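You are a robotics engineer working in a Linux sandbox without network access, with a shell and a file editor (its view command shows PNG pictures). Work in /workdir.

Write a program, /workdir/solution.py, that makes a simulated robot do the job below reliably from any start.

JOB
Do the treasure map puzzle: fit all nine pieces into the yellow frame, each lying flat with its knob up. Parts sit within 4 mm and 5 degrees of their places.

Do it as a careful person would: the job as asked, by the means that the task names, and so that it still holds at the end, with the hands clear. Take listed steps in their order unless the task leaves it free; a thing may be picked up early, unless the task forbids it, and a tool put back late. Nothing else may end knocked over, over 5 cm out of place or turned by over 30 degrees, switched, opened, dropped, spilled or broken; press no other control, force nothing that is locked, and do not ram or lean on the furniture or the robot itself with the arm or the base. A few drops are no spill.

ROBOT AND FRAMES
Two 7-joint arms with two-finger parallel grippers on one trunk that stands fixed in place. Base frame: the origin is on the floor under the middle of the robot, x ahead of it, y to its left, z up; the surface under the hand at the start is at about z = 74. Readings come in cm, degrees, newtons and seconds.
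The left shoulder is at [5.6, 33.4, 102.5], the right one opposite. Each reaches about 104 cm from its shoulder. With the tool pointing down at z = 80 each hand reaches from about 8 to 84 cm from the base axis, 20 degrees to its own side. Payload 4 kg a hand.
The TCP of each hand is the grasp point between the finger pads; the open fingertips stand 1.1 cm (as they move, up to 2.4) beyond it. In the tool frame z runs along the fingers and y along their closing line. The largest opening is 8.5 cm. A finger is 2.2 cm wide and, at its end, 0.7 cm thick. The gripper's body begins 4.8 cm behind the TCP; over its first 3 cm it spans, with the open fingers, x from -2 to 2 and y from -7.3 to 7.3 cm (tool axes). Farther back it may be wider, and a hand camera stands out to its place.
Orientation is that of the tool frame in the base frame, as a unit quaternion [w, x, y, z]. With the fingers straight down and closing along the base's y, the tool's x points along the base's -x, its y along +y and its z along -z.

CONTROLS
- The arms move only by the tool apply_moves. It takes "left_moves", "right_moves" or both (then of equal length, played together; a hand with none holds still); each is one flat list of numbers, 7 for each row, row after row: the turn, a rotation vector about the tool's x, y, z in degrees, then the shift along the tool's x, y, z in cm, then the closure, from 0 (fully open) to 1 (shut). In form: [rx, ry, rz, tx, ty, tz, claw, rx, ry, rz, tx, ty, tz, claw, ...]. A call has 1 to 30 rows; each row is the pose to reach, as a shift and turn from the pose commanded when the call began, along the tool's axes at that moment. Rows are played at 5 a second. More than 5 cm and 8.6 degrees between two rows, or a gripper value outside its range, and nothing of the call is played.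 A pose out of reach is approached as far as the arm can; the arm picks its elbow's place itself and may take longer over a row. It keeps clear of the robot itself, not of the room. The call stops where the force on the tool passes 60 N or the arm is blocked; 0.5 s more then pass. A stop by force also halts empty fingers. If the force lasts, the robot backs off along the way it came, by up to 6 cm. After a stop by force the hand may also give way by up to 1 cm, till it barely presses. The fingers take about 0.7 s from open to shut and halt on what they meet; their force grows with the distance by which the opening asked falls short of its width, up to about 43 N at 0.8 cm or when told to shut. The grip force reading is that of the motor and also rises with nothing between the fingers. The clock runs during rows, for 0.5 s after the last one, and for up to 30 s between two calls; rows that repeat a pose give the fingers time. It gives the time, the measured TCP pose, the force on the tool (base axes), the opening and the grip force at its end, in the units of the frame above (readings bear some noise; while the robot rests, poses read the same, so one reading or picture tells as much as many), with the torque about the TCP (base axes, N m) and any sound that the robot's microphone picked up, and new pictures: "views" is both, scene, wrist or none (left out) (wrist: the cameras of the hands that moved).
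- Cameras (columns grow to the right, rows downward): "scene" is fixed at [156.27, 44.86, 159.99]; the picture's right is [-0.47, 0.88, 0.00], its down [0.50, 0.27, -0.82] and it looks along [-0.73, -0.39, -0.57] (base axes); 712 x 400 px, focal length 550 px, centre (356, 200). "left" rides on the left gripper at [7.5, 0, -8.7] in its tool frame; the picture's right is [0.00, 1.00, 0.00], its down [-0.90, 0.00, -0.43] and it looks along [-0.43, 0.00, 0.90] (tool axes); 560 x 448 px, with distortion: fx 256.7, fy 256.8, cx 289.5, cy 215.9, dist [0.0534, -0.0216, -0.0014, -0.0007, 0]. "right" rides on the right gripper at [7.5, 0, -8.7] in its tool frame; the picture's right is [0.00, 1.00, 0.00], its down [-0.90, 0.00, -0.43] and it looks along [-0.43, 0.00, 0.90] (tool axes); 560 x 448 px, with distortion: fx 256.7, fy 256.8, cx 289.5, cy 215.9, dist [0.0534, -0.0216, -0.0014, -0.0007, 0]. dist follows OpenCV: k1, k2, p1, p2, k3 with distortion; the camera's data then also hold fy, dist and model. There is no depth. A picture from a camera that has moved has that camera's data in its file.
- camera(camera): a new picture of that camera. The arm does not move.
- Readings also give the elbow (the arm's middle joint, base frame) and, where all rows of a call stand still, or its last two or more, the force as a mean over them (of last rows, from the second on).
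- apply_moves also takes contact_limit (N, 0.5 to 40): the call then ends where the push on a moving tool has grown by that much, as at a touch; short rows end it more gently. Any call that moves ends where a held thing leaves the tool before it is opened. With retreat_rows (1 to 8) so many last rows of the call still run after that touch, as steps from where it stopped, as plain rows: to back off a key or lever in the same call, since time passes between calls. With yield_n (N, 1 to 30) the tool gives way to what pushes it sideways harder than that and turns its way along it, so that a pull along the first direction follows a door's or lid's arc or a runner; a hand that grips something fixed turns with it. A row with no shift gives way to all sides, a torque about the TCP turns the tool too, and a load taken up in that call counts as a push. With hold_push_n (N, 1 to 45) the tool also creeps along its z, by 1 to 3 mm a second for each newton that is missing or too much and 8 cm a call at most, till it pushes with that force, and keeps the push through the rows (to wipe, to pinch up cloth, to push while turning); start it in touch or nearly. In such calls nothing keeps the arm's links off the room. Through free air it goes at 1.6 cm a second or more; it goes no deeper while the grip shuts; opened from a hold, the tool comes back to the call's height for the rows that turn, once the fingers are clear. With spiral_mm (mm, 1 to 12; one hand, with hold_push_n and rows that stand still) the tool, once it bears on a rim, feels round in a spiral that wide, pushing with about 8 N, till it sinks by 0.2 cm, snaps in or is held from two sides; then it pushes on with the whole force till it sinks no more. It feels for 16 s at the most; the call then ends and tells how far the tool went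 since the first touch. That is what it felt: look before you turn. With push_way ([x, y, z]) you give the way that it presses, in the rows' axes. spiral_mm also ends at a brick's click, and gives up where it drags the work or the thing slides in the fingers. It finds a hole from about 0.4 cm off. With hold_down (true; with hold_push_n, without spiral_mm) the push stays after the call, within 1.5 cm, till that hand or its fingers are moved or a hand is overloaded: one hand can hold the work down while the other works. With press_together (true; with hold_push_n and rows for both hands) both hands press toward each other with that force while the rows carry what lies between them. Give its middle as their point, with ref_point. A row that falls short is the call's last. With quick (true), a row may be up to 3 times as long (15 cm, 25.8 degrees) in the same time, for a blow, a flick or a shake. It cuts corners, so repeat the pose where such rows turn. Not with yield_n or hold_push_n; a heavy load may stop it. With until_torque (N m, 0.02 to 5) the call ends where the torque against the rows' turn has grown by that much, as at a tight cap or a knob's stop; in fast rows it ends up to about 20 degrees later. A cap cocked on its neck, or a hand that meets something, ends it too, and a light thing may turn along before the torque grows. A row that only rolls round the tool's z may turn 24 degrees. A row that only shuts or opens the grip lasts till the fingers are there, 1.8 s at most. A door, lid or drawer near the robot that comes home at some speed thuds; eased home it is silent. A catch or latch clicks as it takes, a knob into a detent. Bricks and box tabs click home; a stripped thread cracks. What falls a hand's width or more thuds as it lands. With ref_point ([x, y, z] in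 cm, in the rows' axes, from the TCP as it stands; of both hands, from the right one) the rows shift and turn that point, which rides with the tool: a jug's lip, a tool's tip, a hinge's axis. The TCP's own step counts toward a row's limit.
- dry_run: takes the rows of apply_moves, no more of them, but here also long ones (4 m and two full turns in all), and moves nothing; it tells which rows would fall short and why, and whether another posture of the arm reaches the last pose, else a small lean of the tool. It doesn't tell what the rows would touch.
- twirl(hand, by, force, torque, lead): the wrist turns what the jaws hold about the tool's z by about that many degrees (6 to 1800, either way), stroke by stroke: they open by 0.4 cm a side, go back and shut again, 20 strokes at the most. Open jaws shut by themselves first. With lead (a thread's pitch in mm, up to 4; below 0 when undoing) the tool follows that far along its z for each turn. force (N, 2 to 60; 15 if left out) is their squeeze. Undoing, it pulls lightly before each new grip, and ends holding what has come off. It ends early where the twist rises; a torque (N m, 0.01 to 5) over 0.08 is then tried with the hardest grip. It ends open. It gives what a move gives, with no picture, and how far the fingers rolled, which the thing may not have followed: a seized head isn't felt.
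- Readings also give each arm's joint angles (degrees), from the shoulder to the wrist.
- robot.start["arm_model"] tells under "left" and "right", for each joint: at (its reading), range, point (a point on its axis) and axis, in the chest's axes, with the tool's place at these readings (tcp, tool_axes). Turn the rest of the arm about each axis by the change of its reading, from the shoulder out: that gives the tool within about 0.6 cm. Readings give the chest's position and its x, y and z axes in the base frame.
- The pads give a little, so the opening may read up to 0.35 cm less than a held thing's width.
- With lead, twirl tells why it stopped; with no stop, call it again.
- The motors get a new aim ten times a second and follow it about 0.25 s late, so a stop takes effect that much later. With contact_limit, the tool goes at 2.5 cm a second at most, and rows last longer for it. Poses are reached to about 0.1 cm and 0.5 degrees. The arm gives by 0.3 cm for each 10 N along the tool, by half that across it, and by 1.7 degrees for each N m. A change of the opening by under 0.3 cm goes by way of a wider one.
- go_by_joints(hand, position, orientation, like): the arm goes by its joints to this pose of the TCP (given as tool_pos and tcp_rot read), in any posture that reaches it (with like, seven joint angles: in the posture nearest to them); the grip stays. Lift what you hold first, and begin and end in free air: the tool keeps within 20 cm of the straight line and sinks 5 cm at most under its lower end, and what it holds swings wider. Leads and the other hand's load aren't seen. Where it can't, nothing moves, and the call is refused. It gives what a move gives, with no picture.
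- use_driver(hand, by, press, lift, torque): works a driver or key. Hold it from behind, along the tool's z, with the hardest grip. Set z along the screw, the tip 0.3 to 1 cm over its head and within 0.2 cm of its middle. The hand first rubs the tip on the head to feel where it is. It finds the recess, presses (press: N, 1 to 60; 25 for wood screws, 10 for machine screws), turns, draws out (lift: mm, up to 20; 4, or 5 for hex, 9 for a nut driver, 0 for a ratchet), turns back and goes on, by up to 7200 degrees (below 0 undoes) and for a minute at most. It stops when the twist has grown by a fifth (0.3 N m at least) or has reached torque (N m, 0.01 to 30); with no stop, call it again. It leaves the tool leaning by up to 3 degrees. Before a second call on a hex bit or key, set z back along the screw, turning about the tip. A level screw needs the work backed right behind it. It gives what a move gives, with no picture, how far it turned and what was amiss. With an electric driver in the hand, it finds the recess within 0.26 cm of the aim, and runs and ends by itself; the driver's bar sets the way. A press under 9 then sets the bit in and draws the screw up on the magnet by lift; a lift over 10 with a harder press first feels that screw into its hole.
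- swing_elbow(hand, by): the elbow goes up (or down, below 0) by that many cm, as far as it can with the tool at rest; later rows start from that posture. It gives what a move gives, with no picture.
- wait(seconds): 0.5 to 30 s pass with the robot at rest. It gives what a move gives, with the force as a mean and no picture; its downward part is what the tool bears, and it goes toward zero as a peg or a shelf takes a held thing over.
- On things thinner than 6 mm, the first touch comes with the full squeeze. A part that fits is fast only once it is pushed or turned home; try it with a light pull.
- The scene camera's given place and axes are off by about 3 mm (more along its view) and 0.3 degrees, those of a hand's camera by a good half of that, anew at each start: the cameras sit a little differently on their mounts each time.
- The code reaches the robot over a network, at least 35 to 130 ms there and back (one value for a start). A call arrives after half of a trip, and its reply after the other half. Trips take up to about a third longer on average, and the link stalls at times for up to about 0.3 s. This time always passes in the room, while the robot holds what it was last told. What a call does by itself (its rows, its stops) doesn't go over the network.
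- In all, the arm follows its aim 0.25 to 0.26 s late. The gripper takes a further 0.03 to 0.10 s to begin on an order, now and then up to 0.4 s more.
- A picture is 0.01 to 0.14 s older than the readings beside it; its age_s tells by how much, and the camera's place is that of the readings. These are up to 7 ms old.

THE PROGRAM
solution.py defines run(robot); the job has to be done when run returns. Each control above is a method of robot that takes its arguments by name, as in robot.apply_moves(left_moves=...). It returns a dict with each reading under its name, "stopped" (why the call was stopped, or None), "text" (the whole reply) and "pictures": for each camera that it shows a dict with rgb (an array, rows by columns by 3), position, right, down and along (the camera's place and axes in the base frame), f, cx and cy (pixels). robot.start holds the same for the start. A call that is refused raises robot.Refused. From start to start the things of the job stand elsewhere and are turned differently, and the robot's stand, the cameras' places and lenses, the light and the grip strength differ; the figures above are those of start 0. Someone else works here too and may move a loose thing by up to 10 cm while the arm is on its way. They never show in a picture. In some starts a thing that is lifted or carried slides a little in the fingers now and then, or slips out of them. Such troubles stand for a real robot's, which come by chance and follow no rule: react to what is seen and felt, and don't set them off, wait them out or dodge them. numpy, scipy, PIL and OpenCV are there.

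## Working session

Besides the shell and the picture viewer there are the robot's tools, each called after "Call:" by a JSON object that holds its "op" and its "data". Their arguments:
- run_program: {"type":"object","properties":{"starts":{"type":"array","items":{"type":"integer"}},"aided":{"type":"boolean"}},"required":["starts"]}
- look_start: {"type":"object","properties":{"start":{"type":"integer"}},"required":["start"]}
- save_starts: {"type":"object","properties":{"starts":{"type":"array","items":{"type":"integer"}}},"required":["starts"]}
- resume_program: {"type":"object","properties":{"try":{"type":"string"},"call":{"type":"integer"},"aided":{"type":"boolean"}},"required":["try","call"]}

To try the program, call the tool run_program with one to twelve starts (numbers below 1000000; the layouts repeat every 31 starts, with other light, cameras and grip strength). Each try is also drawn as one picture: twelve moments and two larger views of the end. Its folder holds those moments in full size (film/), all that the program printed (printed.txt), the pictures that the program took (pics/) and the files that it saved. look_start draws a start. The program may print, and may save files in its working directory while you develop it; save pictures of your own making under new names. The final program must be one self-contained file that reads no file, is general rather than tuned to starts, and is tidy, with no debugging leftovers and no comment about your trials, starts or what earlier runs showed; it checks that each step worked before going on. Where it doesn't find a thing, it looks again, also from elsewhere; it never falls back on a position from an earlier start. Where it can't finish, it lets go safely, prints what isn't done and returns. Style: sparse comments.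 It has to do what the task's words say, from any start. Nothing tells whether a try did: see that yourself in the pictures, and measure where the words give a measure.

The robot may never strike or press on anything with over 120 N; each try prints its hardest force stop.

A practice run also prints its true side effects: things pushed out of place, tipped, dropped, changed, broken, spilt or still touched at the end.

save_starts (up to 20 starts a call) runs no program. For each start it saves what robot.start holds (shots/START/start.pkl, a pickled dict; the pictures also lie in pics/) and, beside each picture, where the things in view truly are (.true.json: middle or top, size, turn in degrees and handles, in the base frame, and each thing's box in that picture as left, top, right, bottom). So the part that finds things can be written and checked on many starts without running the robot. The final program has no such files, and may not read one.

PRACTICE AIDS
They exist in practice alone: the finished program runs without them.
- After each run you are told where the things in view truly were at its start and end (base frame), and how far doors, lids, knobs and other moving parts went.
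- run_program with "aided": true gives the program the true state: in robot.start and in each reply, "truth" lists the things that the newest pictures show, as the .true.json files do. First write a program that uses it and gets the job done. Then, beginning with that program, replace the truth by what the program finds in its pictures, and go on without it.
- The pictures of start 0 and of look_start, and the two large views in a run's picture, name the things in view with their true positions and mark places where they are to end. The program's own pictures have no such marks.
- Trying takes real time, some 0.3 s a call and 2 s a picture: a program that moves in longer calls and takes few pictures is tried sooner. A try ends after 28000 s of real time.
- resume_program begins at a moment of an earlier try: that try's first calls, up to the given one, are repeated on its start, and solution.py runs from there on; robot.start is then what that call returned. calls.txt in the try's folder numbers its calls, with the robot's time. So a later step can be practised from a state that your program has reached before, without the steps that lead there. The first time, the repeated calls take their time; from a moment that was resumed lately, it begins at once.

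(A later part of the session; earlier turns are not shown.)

View /workdir/tmp/a.jpg

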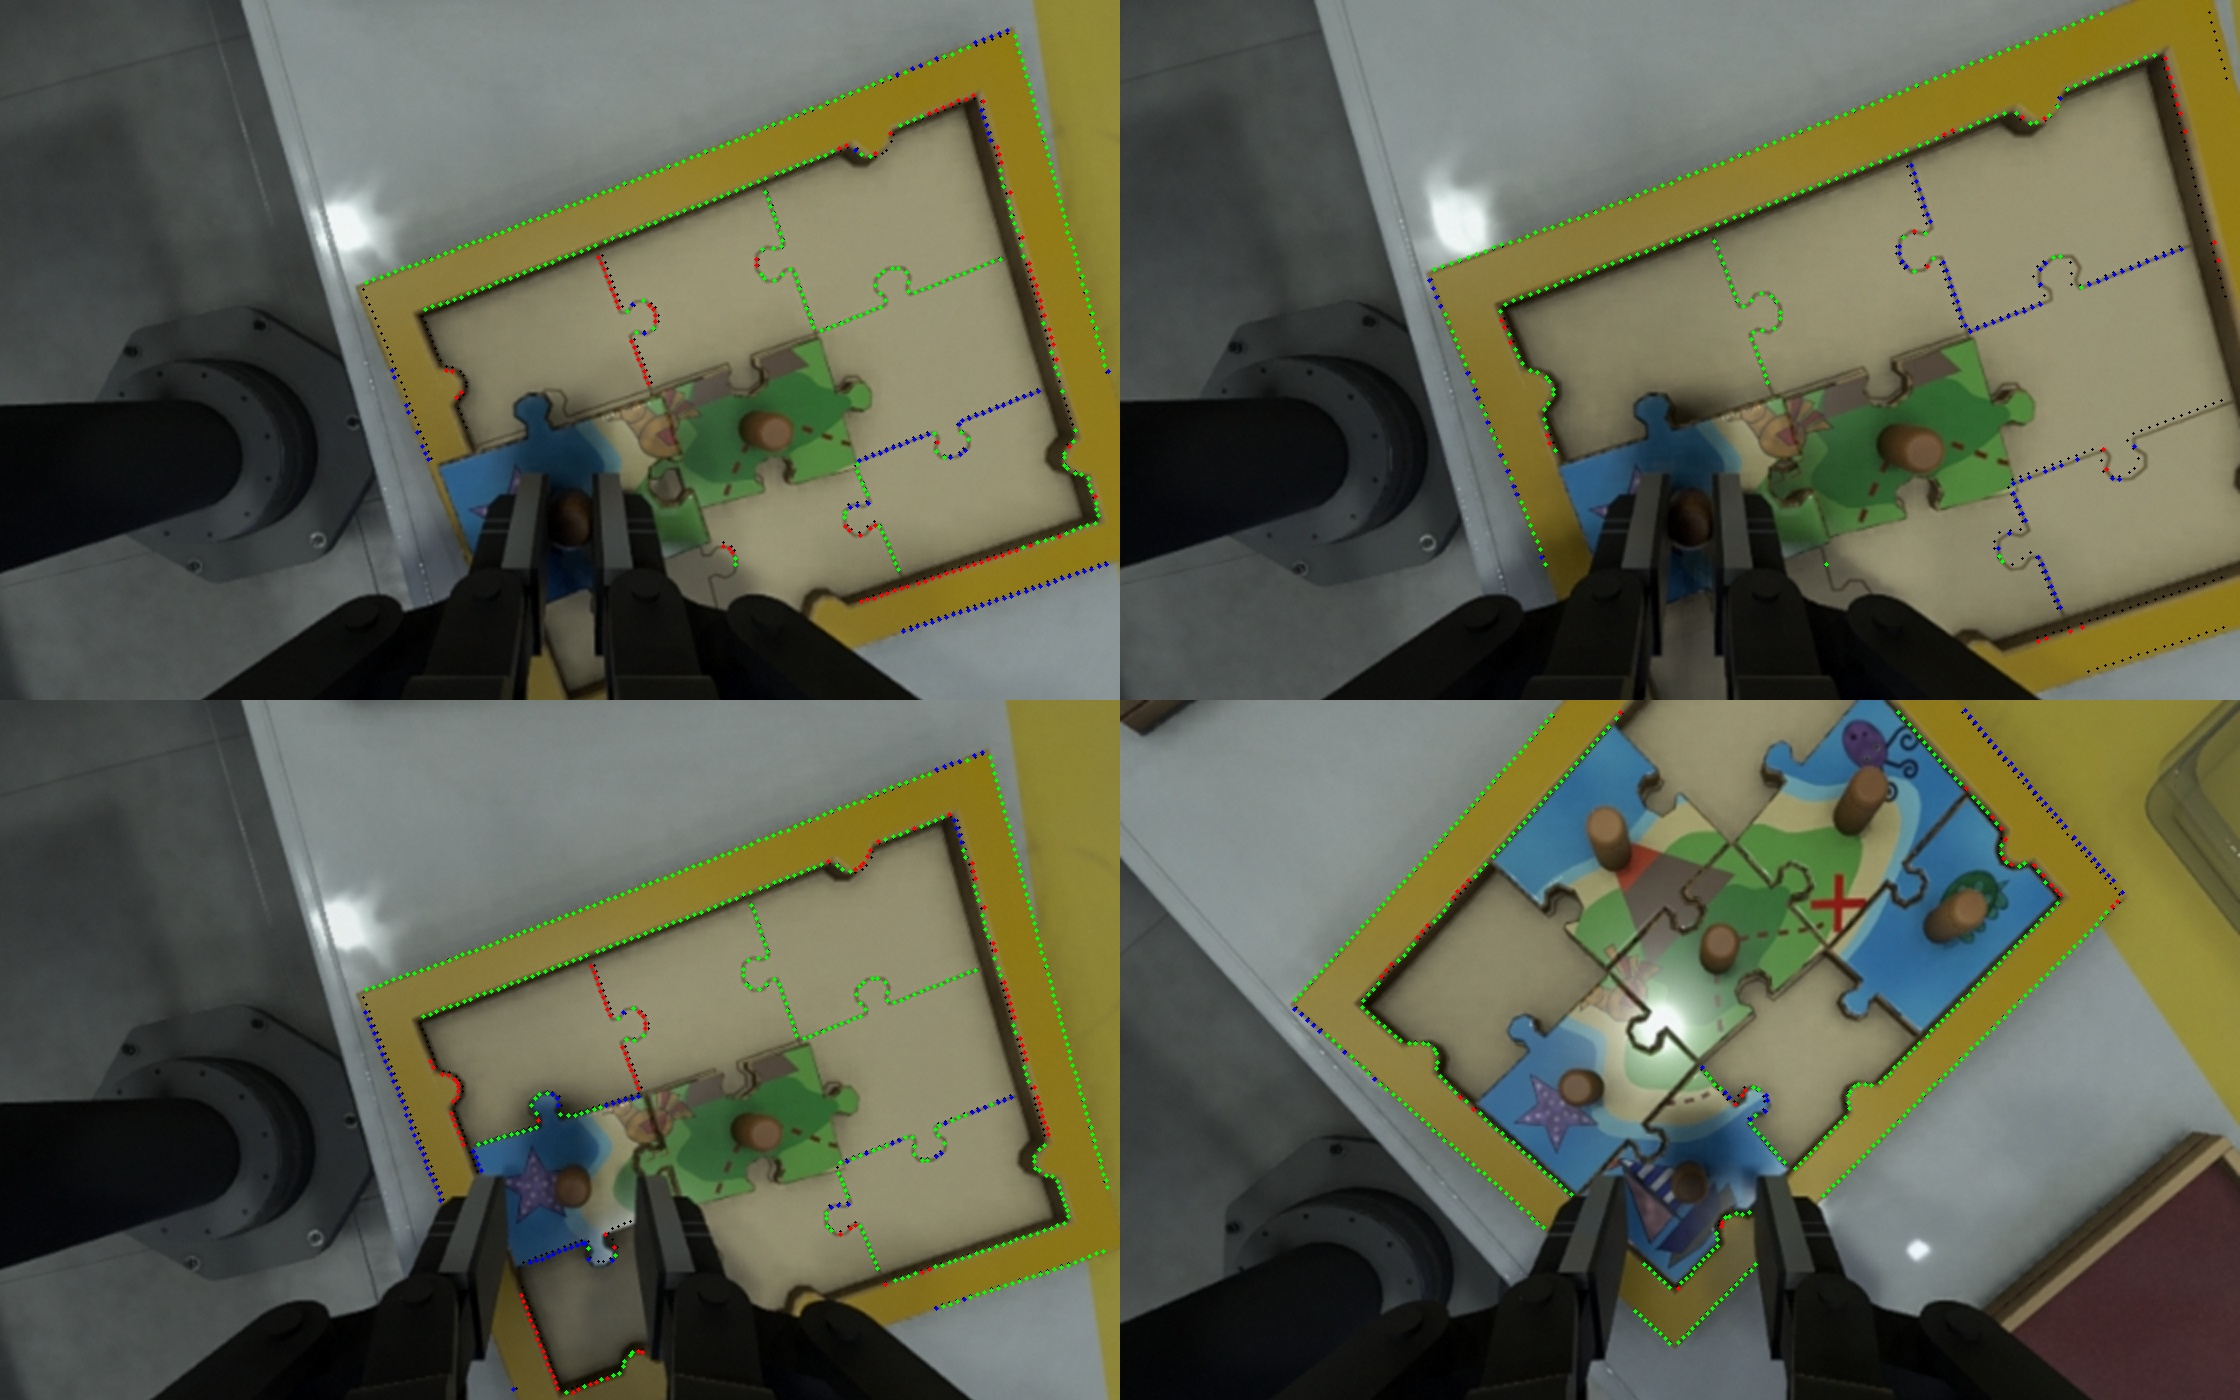

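```bash
cd /workdir && cat build.sh && wc -l src/*.py && cat src/a_geom.py
```

```text
#!/bin/bash
cd /workdir
cat src/a_geom.py src/b_vision.py src/c_arm.py src/d_job.py > solution.py
[ "$1" = dev ] && cat src/z_dev.py >> solution.py
python3 -c "exec(open('/workdir/solution.py').read())" && wc -l solution.py
  179 src/a_geom.py
  183 src/b_vision.py
  145 src/c_arm.py
  340 src/d_job.py
   82 src/z_dev.py
  929 total
"""Fits the nine knobbed pieces of the treasure map puzzle into the yellow frame.

Lengths are in cm, angles in degrees, poses are 4x4 matrices in the base frame.
"""
from collections import Counter, namedtuple
from functools import lru_cache
from itertools import product

import cv2
import numpy as np
from scipy.ndimage import gaussian_filter1d
from scipy.spatial.transform import Rotation

# The puzzle's cut in the frame's axes: the corners of the 3 x 3 cells, and how far along each
# side its tab sits (the sign tells whether it bulges to the right or left, 0 is a plain side).
CORNERS = np.array([
    [(-9.35, -7.08), (-3.42, -7.08), (3.02, -7.08), (9.35, -7.08)],
    [(-9.35, -2.31), (-3.03, -2.16), (2.74, -2.68), (9.35, -2.43)],
    [(-9.35, 2.41), (-2.94, 2.14), (2.87, 1.98), (9.35, 2.17)],
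    [(-9.35, 7.08), (-3.10, 7.08), (2.70, 7.08), (9.35, 7.08)]])
TABS_ALONG_X = [[-0.504, -0.550, 0], [0.488, -0.523, 0.487], [-0.465, 0.542, -0.438], [0, 0, 0.502]]
TABS_ALONG_Y = [[0, 0.545, -0.570, -0.486], [0, -0.457, 0.502, 0], [0.469, 0.476, -0.525, 0]]
HALF_TAB = [(0.43, 0), (0.36, 0.26), (0.58, 0.56), (0.48, 0.92), (0, 1.10)]
HALF_BUMP = [(0.71, 0), (0.44, 0.44), (0, 0.63)]
FRAME_HALF = np.array([10.9, 8.6])
PLAY = 0.07
THICKNESS, KNOB_HEIGHT, KNOB_RADIUS = 0.6, 1.9, 0.6
TABLE, TRAY_FLOOR, FRAME_FLOOR, FRAME_TOP = 74.0, 0.8, 0.72, 1.4
CELLS = list(product(range(3), range(3)))
UP = np.array([0.0, 0.0, 1.0])


class Setback(Exception):
    """A step did not work; the job may still go on."""


def turn(vector):
    return Rotation.from_rotvec(vector, degrees=True).as_matrix()


def turn_vector(matrix):
    return Rotation.from_matrix(matrix).as_rotvec(degrees=True)


def pose(position, axes=np.eye(3)):
    T = np.eye(4)
    T[:3, :3], T[:3, 3] = axes, position
    return T


def nudge(T, change):
    """Shifts a pose by change[:3] and turns it about its own origin by change[3:]."""
    return pose(T[:3, 3] + change[:3], turn(change[3:]) @ T[:3, :3])


def difference(A, B):
    """The change that nudges B to A."""
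    return np.r_[A[:3, 3] - B[:3, 3], turn_vector(A[:3, :3] @ B[:3, :3].T)]


def within(change, distance, angle):
    return np.linalg.norm(change[:3]) < distance and np.linalg.norm(change[3:]) < angle


def raised(T, height):
    return pose(T[:3, 3] + height * UP, T[:3, :3])


def transform(T, points):
    return points @ T[:3, :3].T + T[:3, 3]


def heading(T):
    return np.degrees(np.arctan2(-T[..., 0, 1], T[..., 1, 1]))


def slant(T):
    return np.degrees(np.arccos(min(1.0, abs(T[2, 2]))))


def wrap(angle):
    return (angle + 180) % 360 - 180


def unit(vectors):
    return vectors / np.linalg.norm(vectors, axis=-1, keepdims=True)


def apart(A, B):
    return np.linalg.norm(A[:2, 3] - B[:2, 3])


def at_height(points, z):
    return np.concatenate([points, np.full(points.shape[:-1] + (1,), z)], axis=-1)


def cut_line(a, b):
    """The cut from corner a to its neighbour b."""
    if a > b:
        return cut_line(b, a)[::-1]
    along_x = a[0] == b[0]
    tab = (TABS_ALONG_X if along_x else TABS_ALONG_Y)[a[0]][a[1]]
    start, end = CORNERS[a], CORNERS[b]
    if not tab:
        return np.array([start, end])
    half = np.array(HALF_BUMP if a[0 if along_x else 1] in (0, 3) else HALF_TAB)
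    profile = np.vstack([half * (-1, 1), half[-2::-1]])
    t = unit(end - start)
    axes = np.array([t, np.sign(tab) * np.array([t[1], -t[0]])])
    return np.vstack([start, start + abs(tab) * (end - start) + profile @ axes, end])


def ring(corners, inset):
    """The closed outline through these corners, counterclockwise, drawn in by inset."""
    points = np.vstack([cut_line(a, b)[:-1] for a, b in zip(corners, corners[1:] + corners[:1])])
    inward = unit(np.roll(points, -1, axis=0) - points) @ np.array([[0, 1], [-1, 0]])
    before = np.roll(inward, 1, axis=0)
    points = points + inset * (inward + before) / (1 + (inward * before).sum(1))[:, None]
    return np.vstack([points, points[:1]])


def edge_points(line, z, spacing, printed=False):
    """Rows of (point, normal to the line's right, whether it is a printed line)."""
    rows = []
    for a, b in zip(line, line[1:]):
        length, t = np.linalg.norm(b - a), unit(b - a)
        count = max(1, round(length / spacing))
        for along in 0.06 + (np.arange(count) + 0.5) / count * (length - 0.12):
            rows.append([*(a + along * t), z, t[1], -t[0], 0, printed])
    return np.array(rows)


class Piece:
    """Its origin is the foot of the knob, which stands on the centroid."""
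    grain, turn_step, tint = 0.2, 5, np.array([-1, 0.5, 0.5])

    def __init__(self, cell):
        j, i = self.cell = cell
        outline = ring([(j, i), (j, i + 1), (j + 1, i + 1), (j + 1, i)], PLAY)
        moments = cv2.moments(outline.astype(np.float32))
        knob = np.array([moments['m10'], moments['m01']]) / moments['m00']
        self.home = pose([*knob, FRAME_FLOOR + THICKNESS - FRAME_TOP])
        self.outline = outline - knob
        self.face = [self.outline]
        self.edges = edge_points(self.outline, 0, 0.14)

    @staticmethod
    def colour(rgb):
        """How much a pixel looks like the map's sea or grass."""
        cool = rgb[..., 1:].max(-1)
        return np.clip(((cool - rgb[..., 0]) / (cool + 10) - 0.15) / 0.2, 0, 1)


class Frame:
    """Its origin is its middle, level with its top; the lines of covered cells are left out."""
    grain, turn_step, tint = 0.3, 3, np.array([0.5, 0.5, -1])

    def __init__(self, covered=()):
        border = ([(0, i) for i in range(3)] + [(j, 3) for j in range(3)]
                  + [(3, i) for i in (3, 2, 1)] + [(j, 0) for j in (3, 2, 1)])
        opening = ring(border, -PLAY)[::-1]
        self.outline = FRAME_HALF * np.array([(1, 1), (-1, 1), (-1, -1), (1, -1), (1, 1)])
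        self.face = [self.outline, opening]
        edges = [edge_points(line, 0, 0.25) for line in self.face]
        for j, i in CELLS:
            for other, end in (((j - 1, i), (j, i + 1)), ((j, i - 1), (j + 1, i))):
                if min(other) >= 0 and other not in covered and (j, i) not in covered:
                    edges.append(edge_points(cut_line((j, i), end), -THICKNESS, 0.25, True))
        self.edges = np.vstack(edges)

    @staticmethod
    def colour(rgb):
        """How yellow a pixel is."""
        return np.clip(((rgb[..., :2].min(-1) - rgb[..., 2]) / (rgb[..., 0] + 10) - 0.25) / 0.15, 0, 1)


PIECES = [Piece(cell) for cell in CELLS]
EMPTY_FRAME = Frame()
```

```bash
cd /workdir && cat src/b_vision.py
```

```text
Trace = namedtuple('Trace', 'points pixels across found seen')
Match = namedtuple('Match', 'shape pose quality')
CAMERA_IN_TOOL = pose([7.5, 0, -8.7], turn([0, -25.5, 0]) @ turn([0, 0, 90]))


def fingertip(opening):
    """How far the fingertips stand beyond the TCP."""
    return np.sqrt(5.7 ** 2 - (opening / 2 - 0.55) ** 2) - 3.3


def solve(misfit, change, leeway, tolerance):
    """Least squares on pixel misfits that shrugs off outliers and keeps the change near its leeway."""
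    prior = np.diag(10 / np.square(np.maximum(leeway, 1e-4)))
    residual = misfit(change)
    slopes = np.column_stack([(misfit(change + step) - residual) / 0.01 for step in np.eye(len(change)) * 0.01])
    delta = np.zeros(len(change))
    for _ in range(8):
        weighted = slopes.T / (1 + ((residual + slopes @ delta) / tolerance) ** 2) ** 2
        delta = -np.linalg.solve(weighted @ slopes + prior, weighted @ residual + prior @ change)
    return change + delta


def stamp_radius(shape):
    return int(np.linalg.norm(shape.outline, axis=1).max() / shape.grain) + 2


@lru_cache(maxsize=None)
def stamp(shape, yaw):
    """A shape turned by yaw, as edge directions and face, for matching against a flattened picture."""
    middle, axes = stamp_radius(shape), turn(yaw * UP)[:2, :2]
    image = np.zeros((2 * middle + 1, 2 * middle + 1, 3), np.float32)
    edges = shape.edges[shape.edges[:, 6] == 0]
    columns, rows = np.round(edges[:, :2] @ axes.T / shape.grain + middle).astype(int).T
    nx, ny = axes @ edges[:, 3:5].T
    np.add.at(image, (rows, columns), np.column_stack([nx * nx - ny * ny, 2 * nx * ny, 0 * nx]) / len(edges))
    face = np.zeros(image.shape[:2], np.float32)
    cv2.fillPoly(face, [np.round(line @ axes.T / shape.grain + middle).astype(np.int32) for line in shape.face], 1)
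    image[..., 2] = 0.3 * face / face.sum()
    return image


class View:
    """A picture with its camera; mount is the camera's true pose in its stated one."""

    def __init__(self, picture, mount=np.eye(4), opening=None):
        self.rgb = picture['rgb'].astype(np.float32)
        axes = np.column_stack([picture['right'], picture['down'], picture['along']])
        self.stated = pose(picture['position'], axes)
        self.camera = self.stated @ mount
        self.focal = np.array([picture['f'], picture.get('fy', picture['f'])])
        self.centre = np.array([picture['cx'], picture['cy']])
        self.distortion = picture.get('dist', np.zeros(5))
        self.free = np.zeros(self.rgb.shape[:2], np.float32)
        self.free[4:-4, 4:-4] = 1
        if opening is not None:
            self.hide_gripper(opening)

    def hide(self, points):
        """Leaves out the part of the picture that these points span."""
        cv2.fillConvexPoly(self.free, cv2.convexHull(self.project(points).astype(np.int32)), 0)

    def hide_gripper(self, opening):
        tool = self.camera @ np.linalg.inv(CAMERA_IN_TOOL)
        inner, tip = opening / 2 - 0.08, fingertip(opening)
        slices = [(1.1, inner, inner + 0.8, tip + 0.05), (1.1, inner, inner + 1.5, tip - 2.0),
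                  (1.2, inner, inner + 1.7, tip - 3.7), (1.4, inner - 0.2, inner + 3.8, tip - 4.4),
                  (1.5, inner / 2, 5.3 + inner / 2, -4.6), (2.4, 0, 7.3, -4.8), (3.7, 0, 7.3, -7.5)]
        for side, pair in product((-1, 1), zip(slices, slices[1:])):
            corners = [(sign * x, side * y, z) for x, *ys, z in pair for y in ys for sign in (-1, 1)]
            self.hide(transform(tool, np.array(corners)))

    def project(self, points, camera=None):
        camera = self.camera if camera is None else camera
        local = (points - camera[:3, 3]) @ camera[:3, :3]
        depth = np.maximum(local[..., 2], 0.01)
        x, y = np.clip(local[..., 0] / depth, -1.8, 1.8), np.clip(local[..., 1] / depth, -1.5, 1.5)
        k1, k2, p1, p2, k3 = self.distortion
        r = np.minimum(x * x + y * y, 2.5)
        gain = 1 + r * (k1 + r * (k2 + r * k3))
        bent = np.stack([x * gain + 2 * p1 * x * y + p2 * (r + 2 * x * x),
                         y * gain + p1 * (r + 2 * y * y) + 2 * p2 * x * y], axis=-1)
        return bent * self.focal + self.centre

    @staticmethod
    def sample(image, pixels):
        return cv2.remap(image, pixels.astype(np.float32), None, cv2.INTER_LINEAR)

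    def flatten(self, plane, radius, grain):
        """The picture as it lies in a square of the plane, and where that is in plain view."""
        ticks = np.arange(-round(radius / grain), round(radius / grain) + 1) * grain
        pixels = self.project(transform(plane, at_height(np.dstack(np.meshgrid(ticks, ticks)), 0)))
        return self.sample(cv2.GaussianBlur(self.rgb, (0, 0), 0.8), pixels), self.sample(self.free, pixels) > 0.99

    def scan(self, shapes, plane, radius, count=2):
        """Rough poses of the shapes lying in the plane within radius of its origin, best first."""
        grain = shapes[0].grain
        rgb, free = self.flatten(plane, radius + max(map(stamp_radius, shapes)) * grain, grain)
        shade = np.log(rgb + 20)
        gx, gy = cv2.Sobel(shade, -1, 1, 0), cv2.Sobel(shade, -1, 0, 1)
        edge = np.dstack([(gx * gx - gy * gy).sum(2), (2 * gx * gy).sum(2)])
        edge /= np.linalg.norm(edge, axis=2, keepdims=True) + 0.4
        field = np.dstack([edge, shapes[0].colour(rgb)]) * cv2.erode(free.astype(np.float32), None)[..., None]
        hits = []
        for shape in shapes:
            yaws = np.arange(0, 360, shape.turn_step)
            scores = np.array([cv2.matchTemplate(field, stamp(shape, yaw), cv2.TM_CCORR) for yaw in yaws])
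            for _ in range(count):
                k, row, column = np.unravel_index(scores.argmax(), scores.shape)
                xy = (np.array([column, row]) - scores.shape[1] // 2) * grain
                hits.append(Match(shape, plane @ pose([*xy, 0], turn(yaws[k] * UP)), scores[k, row, column]))
                scores[abs(wrap(yaws - yaws[k])) < 25, max(0, row - 8):row + 9, max(0, column - 8):column + 9] = -1
        return sorted(hits, key=lambda hit: -hit.quality)

    def trace(self, shape, T, reach):
        """Looks for each edge point of the shape within reach pixels of where T puts it."""
        points, normals, printed = shape.edges[:, :3], shape.edges[:, 3:6], shape.edges[:, 6] > 0
        pixels = self.project(transform(T, points))
        along = unit(self.project(transform(T, points + 0.05 * np.cross(UP, normals))) - pixels + 1e-9)
        across = along @ np.array([[0, 1], [-1, 0]])
        steps = np.arange(-reach - 2, reach + 2.1, 0.25)
        lines = pixels[:, None] + across[:, None] * steps[:, None]
        seen = self.sample(self.free, lines[:, [len(steps) // 2 + k for k in (-8, 0, 8)]]).min(1) > 0.99
        profile = sum(self.sample(self.rgb, lines + k * along[:, None]) for k in (-0.8, 0, 0.8)) / 3
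        slope = gaussian_filter1d(profile, 2.5, axis=1, order=1) * 4
        # Beyond a top edge comes a darker, wood-coloured wall wherever the camera can see that wall.
        wall = ((self.project(transform(T, points - THICKNESS * UP)) - pixels) * across).sum(1) > 1
        strength = np.linalg.norm(slope, axis=2) * np.where(slope.sum(2) < 0, 1, 0.6 * ~wall[:, None])
        strength = 0.3 * strength + np.maximum(-slope @ shape.tint, 0)
        strength[printed] = gaussian_filter1d(profile[printed].sum(2), 4, axis=1, order=2) * 16
        if isinstance(shape, Piece):
            eye = transform(np.linalg.inv(T), self.camera[:3, 3])
            for height in np.linspace(0.3, KNOB_HEIGHT, 5):
                sight = points + (eye - points) * height / eye[2]
                seen &= np.hypot(sight[:, 0], sight[:, 1]) > KNOB_RADIUS + 0.15
        peak = (strength >= np.roll(strength, 1, 1)) & (strength > np.roll(strength, -1, 1))
        merit = strength * peak * (abs(steps) <= reach) * np.exp(-(steps / reach) ** 2)
        best, rows = merit.argmax(1), np.arange(len(points))
        found = seen & (merit[rows, best] > 0) & (strength[rows, best] > 0.025 * profile.max((1, 2)) + 1)
        return Trace(points[found], lines[rows, best][found], across[found], found, seen)

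    def misfit(self, trace, T, camera=None):
        return ((self.project(transform(T, trace.points), camera) - trace.pixels) * trace.across).sum(1)

    def fit(self, shape, start, leeway, reaches=(5, 3, 2)):
        """Lays the shape's edges on the picture's. leeway tells how far start may be off: sideways,
        in height, in slant and in yaw. The quality is the share of the edges in view that agree."""
        def misfit(change):
            # The last unknown is how far blur and bevels draw all edges in, in pixels.
            return self.misfit(trace, nudge(start, change[:6])) - change[6] * (trace.points[:, 2] == 0)

        change, leeway = np.zeros(7), np.append(np.repeat(leeway, (2, 1, 2, 1)), 0.4)
        for reach in reaches:
            trace = self.trace(shape, nudge(start, change[:6]), reach)
            change = solve(misfit, change, leeway, reach / 4)
        tolerance = max(0.6, 0.045 * self.focal[0] / abs(self.camera[2, 3] - start[2, 3]))
        agreement = np.zeros(len(shape.edges))
        agreement[trace.found] = np.exp(-0.5 * (misfit(change) / tolerance) ** 2)
        shares = [agreement @ facing / max(trace.seen @ facing, 15) for facing in shape.edges[:, 3:5].T ** 2]
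        return Match(shape, nudge(start, change[:6]), min(shares))

    def coloured(self, shape, T):
        """The share of the shape's face that has its colours."""
        rgb, free = self.flatten(T, stamp_radius(shape) * shape.grain, shape.grain)
        face = (stamp(shape, 0)[..., 2] > 0) & free
        return shape.colour(rgb[face]).sum() / max(face.sum(), 100)


def calibrate(views, shape, frame):
    """The camera's mount and the frame's pose that best explain several views of the frame."""
    def misfit(change):
        mount, T = nudge(np.eye(4), change[:6]), nudge(frame, change[6:])
        return np.concatenate([view.misfit(trace, T, view.stated @ mount) for view, trace in zip(views, traces)])

    change, leeway = np.zeros(12), np.array([0.3, 0.3, 0.6, 0.3, 0.3, 0.3, 1, 1, 0, 0, 0, 3])
    for reach in (9, 6, 3, 2, 2):
        traces = [view.trace(shape, nudge(frame, change[6:]), reach) for view in views]
        change = solve(misfit, change, leeway, reach / 4)
        mount = nudge(np.eye(4), change[:6])
        for view in views:
            view.camera = view.stated @ mount
    return mount, nudge(frame, change[6:])
```

```bash
cd /workdir && cat src/c_arm.py
```

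```text
OPEN, AJAR, SHUT = 0.0, 0.62, 1.0
TOOL_LENGTH, LONGEST_STRETCH, WIDEST_TWIST = 31.0, 70.5, 140
TRAVEL_HEIGHT = TABLE + 13
TIP_CLEARANCE = 0.35


def hand_axes(yaw, tilt):
    """Fingers down; a tilt of 25 makes the hand's camera look straight down."""
    return turn(yaw * UP) @ turn([0, tilt, 0]) @ np.diag([-1.0, 1.0, -1.0])


def knob_grip(yaw, tilt):
    """The tool's pose in a piece's axes, with the pads on the knob and the tips clear of the face."""
    axes, middle = hand_axes(yaw, tilt), 1.2
    beyond = (middle - TIP_CLEARANCE - 1.1 * abs(axes[2, 0])) / abs(axes[2, 2])
    return pose(middle * UP + axes[:, 2] * (beyond - fingertip(2 * KNOB_RADIUS)), axes)


GRIP_ANGLES = np.array(list(product(range(0, 360, 5), range(0, 31, 5))))
GRIPS = np.array([knob_grip(*angles) for angles in GRIP_ANGLES])
GRIP_COSTS = ((GRIP_ANGLES[:, 1] - 20) / 10) ** 2


class Arm:
    def __init__(self, robot, side):
        self.robot, self.side, self.sign = robot, side, 1 if side == 'left' else -1
        self.shoulder = np.array([5.6, 33.4 * self.sign, 102.5])
        self.mount, self.calibrated = np.eye(4), False
        self.claw, self.parked = OPEN, False
        self.held = None
        self.read(robot.start)
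        self.aim = self.tool

    def read(self, reply):
        w, x, y, z = reply[self.side + '_tcp_rot']
        self.tool = pose(reply[self.side + '_tool_pos'], Rotation.from_quat([x, y, z, w]).as_matrix())
        self.opening = reply[self.side + '_grip_width']
        self.wrist_angle = -self.sign * reply[self.side + '_joint angles'][6]
        self.reply = reply

    def view(self):
        if self.side not in (self.reply.get('pictures') or {}):
            self.read(self.robot.camera(camera=self.side))
        return View(self.reply['pictures'][self.side], self.mount, self.opening)

    def tips_over(self, T):
        """How high the lower edge of the fingertips is over the plane of T."""
        return transform(np.linalg.inv(T) @ self.tool, np.array([-1.1, 0, fingertip(self.opening)]))[2]

    def bearing(self, T):
        return np.degrees(np.arctan2(T[..., 1, 3] - self.shoulder[1], T[..., 0, 3] - self.shoulder[0]))

    def twist(self, T):
        """About how far the wrist is turned from the middle of its range at this pose."""
        return wrap(heading(T) - self.bearing(T) - 180)

    def stretch(self, T):
        return np.linalg.norm(T[..., :3, 3] - TOOL_LENGTH * T[..., :3, 2] - self.shoulder, axis=-1)

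    def strain(self, T):
        """How awkward poses are; infinite where they are out of reach."""
        stretch, twist = self.stretch(T), self.twist(T)
        reachable = (stretch <= LONGEST_STRETCH) & (abs(twist) <= WIDEST_TWIST)
        return np.where(reachable, ((stretch - 55) / 14) ** 4 + (twist / 110) ** 4, np.inf)

    def play(self, poses, **options):
        """Plays poses as rows and tells whether the call ran to its end."""
        rows = []
        for T in poses:
            step = np.linalg.inv(self.aim) @ T
            rows += [*turn_vector(step[:3, :3]), *step[:3, 3], self.claw]
        self.read(self.robot.apply_moves(**{self.side + '_moves': [float(x) for x in rows]}, **options))
        self.parked = False
        # Rows count from the commanded pose, which gives way to the measured one at a stop.
        error = difference(self.tool, poses[-1])
        steady = not self.reply['stopped'] and 'hold_push_n' not in options and within(error, 0.35, 1.2)
        self.aim = nudge(poses[-1], 0.3 * error) if steady else self.tool
        if self.held and self.opening < KNOB_RADIUS:
            self.held = None
            raise Setback('the piece slipped out of the fingers')
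        return not self.reply['stopped']

    def path(self, goals, step):
        """Straight lines through the goals, turning the way that the wrist has room for."""
        poses, start = [], self.aim
        twist = self.wrist_angle + wrap(self.twist(start) - self.wrist_angle)
        for goal in goals:
            spin = self.twist(goal) - twist + self.bearing(goal) - self.bearing(start)
            change = difference(pose(goal[:3, 3], turn(-spin * UP) @ goal[:3, :3]), start)
            count = int(max(np.linalg.norm(change[:3]) / step, np.hypot(spin, np.linalg.norm(change[3:])) / 7)) + 1
            poses += [nudge(nudge(start, change * share), np.r_[0, 0, 0, 0, 0, spin * share])
                      for share in np.arange(1, count + 1) / count]
            start, twist = goal, self.twist(goal)
        return poses

    def move(self, *goals, step=3.0, look=False, **options):
        """Goes through the goals and tells whether it got to the last one without a stop."""
        poses = self.path(goals, step)
        for first in range(0, len(poses), 21):
            part = poses[first:first + 21]
            views = 'wrist' if look and first + 21 >= len(poses) else 'none'
            if not self.play(part + 2 * part[-1:], views=views, **options):
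                return False
        return within(difference(self.tool, goals[-1]), 0.6, 2)

    def reach(self, *goals, look=False):
        if not (self.move(*goals, look=look) or self.move(goals[-1], look=look)):
            raise Setback('the %s hand did not get where it should' % self.side)

    def travel(self, goal, claw, look=False):
        """Takes the empty hand to goal, over the things on the table."""
        self.claw = claw
        if apart(self.aim, goal) < 8:
            return self.reach(goal, look=look)
        self.reach(*[raised(T, max(0, TRAVEL_HEIGHT - T[2, 3])) for T in (self.aim, goal)], goal, look=look)

    def lower(self, goal, step=0.3):
        """Goes gently towards goal and tells whether it touched something on the way."""
        return not self.move(goal, step=step, contact_limit=3)

    def press(self, poses, force):
        """Plays poses while pushing straight down."""
        self.play(poses, hold_push_n=force, push_way=[float(x) for x in -self.aim[2, :3]])

    def grip(self, claw):
        self.claw = claw
        self.play(3 * [self.aim])

    def survey(self, place, distance=26, twist=0):
        """A view of this place from above, or from as near as the arm gets."""
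        target = pose([*place, TABLE + FRAME_TOP])
        axes = hand_axes(self.bearing(target) + 180 + twist, 22)
        T = pose(target[:3, 3] - axes @ transform(CAMERA_IN_TOOL, distance * np.array([0, -0.2, 1])), axes)
        while self.stretch(T) > LONGEST_STRETCH:
            T[:2, 3] -= unit(T[:2, 3] - self.shoulder[:2])
        self.travel(T, SHUT if self.held else OPEN, look=True)
        return self.view()

    def park(self):
        if not self.parked:
            T = pose([38, 50 * self.sign, 100])
            self.travel(pose(T[:3, 3], hand_axes(self.bearing(T) + 180 + self.twist(self.aim), 0)), OPEN)
            self.parked = True
```

```bash
cd /workdir && cat src/d_job.py
```

```text
Hold = namedtuple('Hold', 'piece pose origin')
Plan = namedtuple('Plan', 'cost piece arm grip goal')
ON_TABLE, ON_TRAY = TABLE + THICKNESS, TABLE + TRAY_FLOOR + THICKNESS
CARRY_HEIGHT = ON_TRAY + 3.6
PEEK, HOVER = 4.5, 1.05
MOST_TRIES = 7
SEARCH_PATTERN = [(0, -30), (0, 30), (0, 0), (-3, 48), (-3, -48), (12, -20), (12, 20), (-12, -20), (-12, 20)]
LEANS = [turn(20 * turn(angle * UP)[0]) for angle in range(0, 360, 60)]


def level(position, yaw, height):
    return pose([*position[:2], height], turn(yaw * UP))


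def name(piece):
    return 'the piece of row %d, column %d' % (3 - piece.cell[0], piece.cell[1] + 1)


def best_lie(view, hit):
    """A piece lies as the scan took it to, unless a slant explains the picture much better."""
    flat = view.fit(hit.shape, hit.pose, (0.3, 0.5, 0.3, 4), (6, 4, 2))
    slanted = view.fit(hit.shape, hit.pose, (0.5, 1, 12, 5), (8, 5, 3, 2, 2))
    return max(flat, slanted._replace(quality=slanted.quality - 0.15), key=lambda match: match.quality)


class Job:
    def __init__(self, robot):
        self.robot = robot
        self.arms = [Arm(robot, 'right'), Arm(robot, 'left')]
        self.frame = None
        self.loose, self.seated = {}, set()
        self.tries = Counter()
        self.leads = []

    def slot(self, piece):
        return self.frame @ piece.home

    def board(self):
        return Frame([piece.cell for piece in self.seated])

    def missing(self):
        return [piece for piece in PIECES if piece not in self.seated and piece not in self.loose]

    def nearest(self, place):
        return self.arms[int(place[1] > 0)]

    def use(self, arm):
        for other in self.arms:
            if other is not arm:
                other.park()
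        self.arm = arm
        if self.frame is not None and not arm.calibrated:
            self.calibrate()

    def calibrate(self):
        views = [self.arm.survey(self.frame[:2, 3], *way) for way in ((23, 60), (29, 0), (23, -60))]
        self.arm.mount, self.frame = calibrate(views, self.board(), self.frame)
        self.arm.calibrated = all([self.track_frame(view) for view in views])
        if not self.arm.calibrated:
            self.frame = None
            raise Setback('the views of the frame do not agree')

    def find_frame(self):
        scene = View(self.robot.camera(camera='scene')['pictures']['scene'])
        hits = scene.scan([EMPTY_FRAME], pose([60, 0, TABLE + FRAME_TOP]), 40, count=4)
        for place in [hit.pose[:2, 3] for hit in hits] + list(product([60], (0, -25, 25))):
            self.use(self.nearest(place))
            if self.spot_frame(self.arm.survey(place), place):
                return
        raise Setback('the frame was not found')

    def spot_frame(self, view, place):
        hits = view.scan([EMPTY_FRAME], pose([*place, TABLE + FRAME_TOP]), 15, count=4)
        matches = [view.fit(self.board(), hit.pose, (0.5, 0.5, 0.3, 3), (7, 5, 3, 2)) for hit in hits]
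        best = max(matches, key=lambda match: match.quality)
        if best.quality > 0.45:
            self.frame = level(best.pose[:2, 3], heading(best.pose), TABLE + FRAME_TOP)
        return best.quality > 0.45

    def track_frame(self, view):
        matches = [view.fit(self.board(), self.frame, (0.4, 0.03, 0.1, 1), reaches)
                   for reaches in ((5, 3, 2), (12, 8, 5, 3, 2))]
        best = max(matches, key=lambda match: match.quality)
        if best.quality > 0.35:
            self.frame = level(best.pose[:2, 3], heading(best.pose), TABLE + FRAME_TOP)
        return best.quality > 0.35

    def recognise(self, view, plane, radius, shapes=None):
        """Notes the loose pieces that the view shows within radius of the plane's origin."""
        shapes = shapes or [piece for piece in PIECES if piece not in self.seated]
        matches = [best_lie(view, hit) for hit in view.scan(shapes, plane, radius) if hit.quality > 0.5]
        taken = {piece: self.slot(piece) for piece in self.seated}
        for piece, T, quality in sorted(matches, key=lambda match: -match.quality):
            if (quality > 0.5 and piece not in taken and view.coloured(piece, T) > 0.15
                    and all(apart(T, other) > 1.5 for other in taken.values())):
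                self.loose = {other: place for other, place in self.loose.items() if apart(T, place) > 1.5}
                self.loose[piece] = taken[piece] = T

    def search(self):
        """Looks for the pieces whose place is not known, first where one was lost."""
        places = self.leads + list(self.frame[:2, 3] + SEARCH_PATTERN)
        for twist, (index, place) in product((0, 45), enumerate(places)):
            if not self.missing():
                break
            self.use(self.nearest(place))
            view = self.arm.survey(place, twist=twist)
            self.recognise(view, pose([*place, ON_TRAY]), 20)
            for lean in LEANS:
                if index < len(self.leads) and self.missing():
                    self.recognise(view, pose([*place, ON_TRAY + 1.2], lean), 6, self.missing())
        self.leads = []

    def best_plan(self, piece, start, goal):
        """The easiest way from start to goal in one grip; a new try prefers another side of the knob."""
        novelty = 2 * min(self.tries[piece], 1) * (1 + np.cos(np.radians(GRIP_ANGLES[:, 0] + 140 * self.tries[piece])))
        plans = []
        for arm in self.arms:
            costs = GRIP_COSTS + novelty + arm.strain(start @ GRIPS) + arm.strain(goal @ GRIPS) + 2 * (arm is not self.arm)
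            plans.append(Plan(costs.min(), piece, arm, GRIPS[costs.argmin()], goal))
        return min(plans, key=lambda plan: plan.cost)

    def in_the_way(self, piece):
        T = self.loose[piece]
        over_frame = (abs(transform(np.linalg.inv(self.frame), T[:3, 3])[:2]) < FRAME_HALF + 2).all()
        return over_frame or T[2, 3] > ON_TRAY + 0.7

    def next_plan(self, pieces):
        """Strays first, then from the middle outwards, so that no piece has to go between two others."""
        pieces = [piece for piece in pieces if self.in_the_way(piece)] or pieces
        plans = [self.best_plan(piece, self.loose[piece], self.slot(piece)) for piece in pieces]
        plans = [plan for plan in plans if np.isfinite(plan.cost)
                 and all(apart(T, plan.goal) > 7 for piece, T in self.loose.items() if piece is not plan.piece)]
        if not plans:
            return self.plan_stopover(min(pieces, key=self.tries.get))
        return min(plans, key=lambda plan: (2 - plan.piece.cell.count(1), plan.cost))

    def plan_stopover(self, piece):
        """Takes the piece to a bare spot of a tray from which one grip gets it to its slot."""
        self.tries[piece] += 1
        start, slot = self.loose[piece], self.slot(piece)
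        for offset in sorted((-30, 30), key=lambda y: abs(self.frame[1, 3] + y - start[1, 3])):
            place = self.frame[:2, 3] + (0, offset)
            self.use(self.nearest(place))
            rgb, free = self.arm.survey(place).flatten(pose([*place, TABLE + TRAY_FLOOR]), 20, 0.25)
            maroon = free & (rgb[..., 0] > 1.2 * rgb[..., 1:].max(-1)) & (rgb[..., 2] > 0.75 * rgb[..., 1])
            room = 0.25 * cv2.distanceTransform(np.pad(cv2.medianBlur(maroon.astype(np.uint8), 5), 1), cv2.DIST_L2, 5)
            spots = place - 20 + 2 * np.argwhere(room[1::8, 1::8].T > 5.2)
            options = []
            for spot, yaw in product(spots, range(0, 360, 30)):
                stop = level(spot, yaw, ON_TRAY)
                plan = self.best_plan(piece, start, stop)
                options.append(plan._replace(cost=plan.cost + self.best_plan(piece, stop, slot).cost))
            best = min(options, key=lambda plan: plan.cost, default=None)
            if best and np.isfinite(best.cost):
                return best
        raise Setback('there is no way to bring %s to its slot' % name(piece))

    def pick(self, piece, grip):
        arm, expected = self.arm, self.loose.pop(piece)
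        self.leads = [expected[:2, 3]]
        arm.travel(raised(expected @ grip, PEEK), AJAR, look=True)
        view = arm.view()
        self.recognise(view, expected, 1.6)
        seen = self.loose.get(piece)
        if seen is None or not within(difference(seen, expected), 2, 12):
            raise Setback('%s does not lie as it did' % name(piece))
        del self.loose[piece]
        # The fingertips feel for the face, which tells its height better than the picture does.
        if not arm.lower(raised(seen @ grip, -1.4), step=0.4) or arm.tips_over(seen) > 1:
            raise Setback('the fingers did not come down beside the knob')
        height = seen[2, 3] + arm.tips_over(seen)
        for surface in (ON_TABLE, ON_TRAY):
            if abs(height - surface) < 0.25:
                height = surface
        seen = view.fit(piece, raised(seen, height - seen[2, 3]), (0.3, 0, 0.1, 2)).pose
        arm.reach(seen @ grip)
        arm.grip(SHUT)
        if abs(arm.opening - 2 * KNOB_RADIUS) > 0.35:
            raise Setback('the fingers missed the knob')
        arm.held = Hold(piece, np.linalg.inv(arm.tool) @ seen, seen)

    def tool_for(self, T):
        return T @ np.linalg.inv(self.arm.held.pose)

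    def carry(self, goal, look=False):
        """Lifts the held piece just clear of the other knobs and takes it over goal."""
        arm = self.arm
        height = max(CARRY_HEIGHT, arm.held.origin[2, 3] + 2.5)
        rise = height - (arm.aim @ arm.held.pose)[2, 3]
        if rise > 0.3:
            arm.reach(raised(arm.aim, rise))
        arm.reach(self.tool_for(raised(goal, height - goal[2, 3])), look=look)

    def sight(self):
        """Measures how the piece sits in the fingers and where the frame lies, in one picture."""
        arm, view, piece = self.arm, self.arm.view(), self.arm.held.piece
        expected = arm.tool @ arm.held.pose
        firm = view.fit(piece, expected, (0.2, 0.06, 0.7, 2))
        slid = view.fit(piece, expected, (0.6, 0.6, 10, 6), (12, 8, 5, 3, 2))
        best = slid if slid.quality > firm.quality + 0.2 else firm
        if best.quality < 0.3:
            raise Setback('%s cannot be made out in the fingers' % name(piece))
        arm.held = arm.held._replace(pose=np.linalg.inv(arm.tool) @ best.pose)
        view.hide(transform(best.pose, np.vstack([at_height(1.04 * piece.outline, z) for z in (0, -THICKNESS)])))
        if not self.track_frame(view):
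            self.frame = None
            raise Setback('the frame does not lie as it did')

    def stands_proud(self):
        return (self.arm.tool @ self.arm.held.pose)[2, 3] > self.slot(self.arm.held.piece)[2, 3] + 0.25

    def wiggle(self, radius):
        """Feels for the slot in one light circle."""
        slot = raised(self.slot(self.arm.held.piece), 0)
        slot = raised(slot, (self.arm.aim @ self.arm.held.pose)[2, 3] - slot[2, 3])
        circle = [np.r_[radius * np.cos(a), radius * np.sin(a), 0, 0, 0, 7 * radius * np.sin(3 * a)]
                  for a in np.linspace(0, 2 * np.pi, 13)]
        self.arm.press([self.tool_for(nudge(slot, change)) for change in circle + 2 * [np.zeros(6)]], 2)

    def insert(self):
        arm, piece = self.arm, self.arm.held.piece
        self.carry(self.slot(piece), look=True)
        self.sight()
        for _ in range(2):
            arm.move(self.tool_for(raised(self.slot(piece), HOVER)), step=0.5, contact_limit=5, look=True)
            self.sight()
            hover = self.tool_for(raised(self.slot(piece), HOVER))
            if not within(difference(hover, arm.aim), 0.1, 1):
                arm.move(hover, step=0.3, contact_limit=5)
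            arm.lower(raised(hover, -HOVER - 0.7))
            for radius in (0.12, 0.2, 0.3):
                if self.stands_proud():
                    self.wiggle(radius)
            if not self.stands_proud():
                break
        self.release()
        # Patting the face presses it home and tells whether it lies level with the rest.
        arm.lower(raised(arm.aim, -1.4))
        flush = arm.tips_over(self.slot(piece)) < 0.25
        arm.reach(raised(arm.aim, PEEK), look=True)
        view = arm.view()
        self.seated.add(piece)
        self.track_frame(view)
        if not (flush and self.sits(view, piece)):
            self.seated.remove(piece)
            self.recognise(view, self.slot(piece), 3)
            raise Setback('%s did not go in' % name(piece))

    def sits(self, view, piece):
        match = view.fit(piece, self.slot(piece), (0.3, 0.03, 0.3, 3))
        return match.quality > 0.45 and within(difference(match.pose, self.slot(piece)), 0.35, 4)

    def release(self):
        self.leads = [self.arm.tool[:2, 3]]
        self.arm.held = None
        self.arm.grip(AJAR)

    def lay_down(self, goal):
        piece = self.arm.held.piece
        self.carry(goal)
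        self.arm.lower(self.tool_for(raised(goal, -0.8)), step=0.4)
        self.release()
        self.loose[piece] = goal
        self.arm.reach(raised(self.arm.aim, PEEK))

    def transfer(self, plan):
        self.use(plan.arm)
        self.tries[plan.piece] += 1
        self.pick(plan.piece, plan.grip)
        if apart(plan.goal, self.slot(plan.piece)) < 2:
            self.insert()
        else:
            self.lay_down(plan.goal)

    def inspect(self):
        """Looks the whole puzzle over; a piece that no view shows in its slot no longer counts as seated."""
        doubtful = set(self.seated)
        self.use(self.nearest(self.frame[:2, 3]))
        for twist in (0, 50, -50):
            if doubtful:
                view = self.arm.survey(self.frame[:2, 3], 23, twist)
                if not (self.track_frame(view) or self.spot_frame(view, self.frame[:2, 3])):
                    continue
                doubtful = {piece for piece in doubtful if not self.sits(view, piece)}
        self.seated -= doubtful
        self.leads = [self.frame[:2, 3]]
        return not doubtful

    def recover(self):
        """Leaves the working hand empty, open and above the pieces."""
        arm = self.arm
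        if arm.held:
            try:
                return self.lay_down(arm.held.origin)
            except (Setback, self.robot.Refused):
                if arm.held:
                    arm.lower(raised(arm.aim, ON_TABLE - 1 - (arm.aim @ arm.held.pose)[2, 3]), step=0.4)
        if arm.claw == SHUT:
            self.release()
        if arm.aim[2, 3] < CARRY_HEIGHT + 3:
            arm.move(raised(arm.aim, PEEK))

    def step(self):
        """Does the next thing that is due and tells whether there may be more to do."""
        if self.frame is None:
            self.find_frame()
        if self.missing() and (self.leads or not self.tries):
            self.search()
        pieces = [piece for piece in self.loose if self.tries[piece] < MOST_TRIES]
        if pieces:
            self.transfer(self.next_plan(pieces))
            self.leads = []
            return True
        if not self.inspect():
            return True
        self.search()
        return any(self.tries[piece] < MOST_TRIES for piece in self.loose)

    def work(self):
        setbacks = 0
        while setbacks < 25:
            try:
                if not self.step():
                    break
            except (Setback, self.robot.Refused) as setback:
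                print('Setback:', setback)
                setbacks += 1
                self.recover()


def run(robot):
    job = Job(robot)
    job.work()
    for arm in job.arms:
        arm.park()
    undone = [name(piece) for piece in PIECES if piece not in job.seated]
    print('Not fitted: ' + '; '.join(undone) if undone else 'All nine pieces are fitted.')
```

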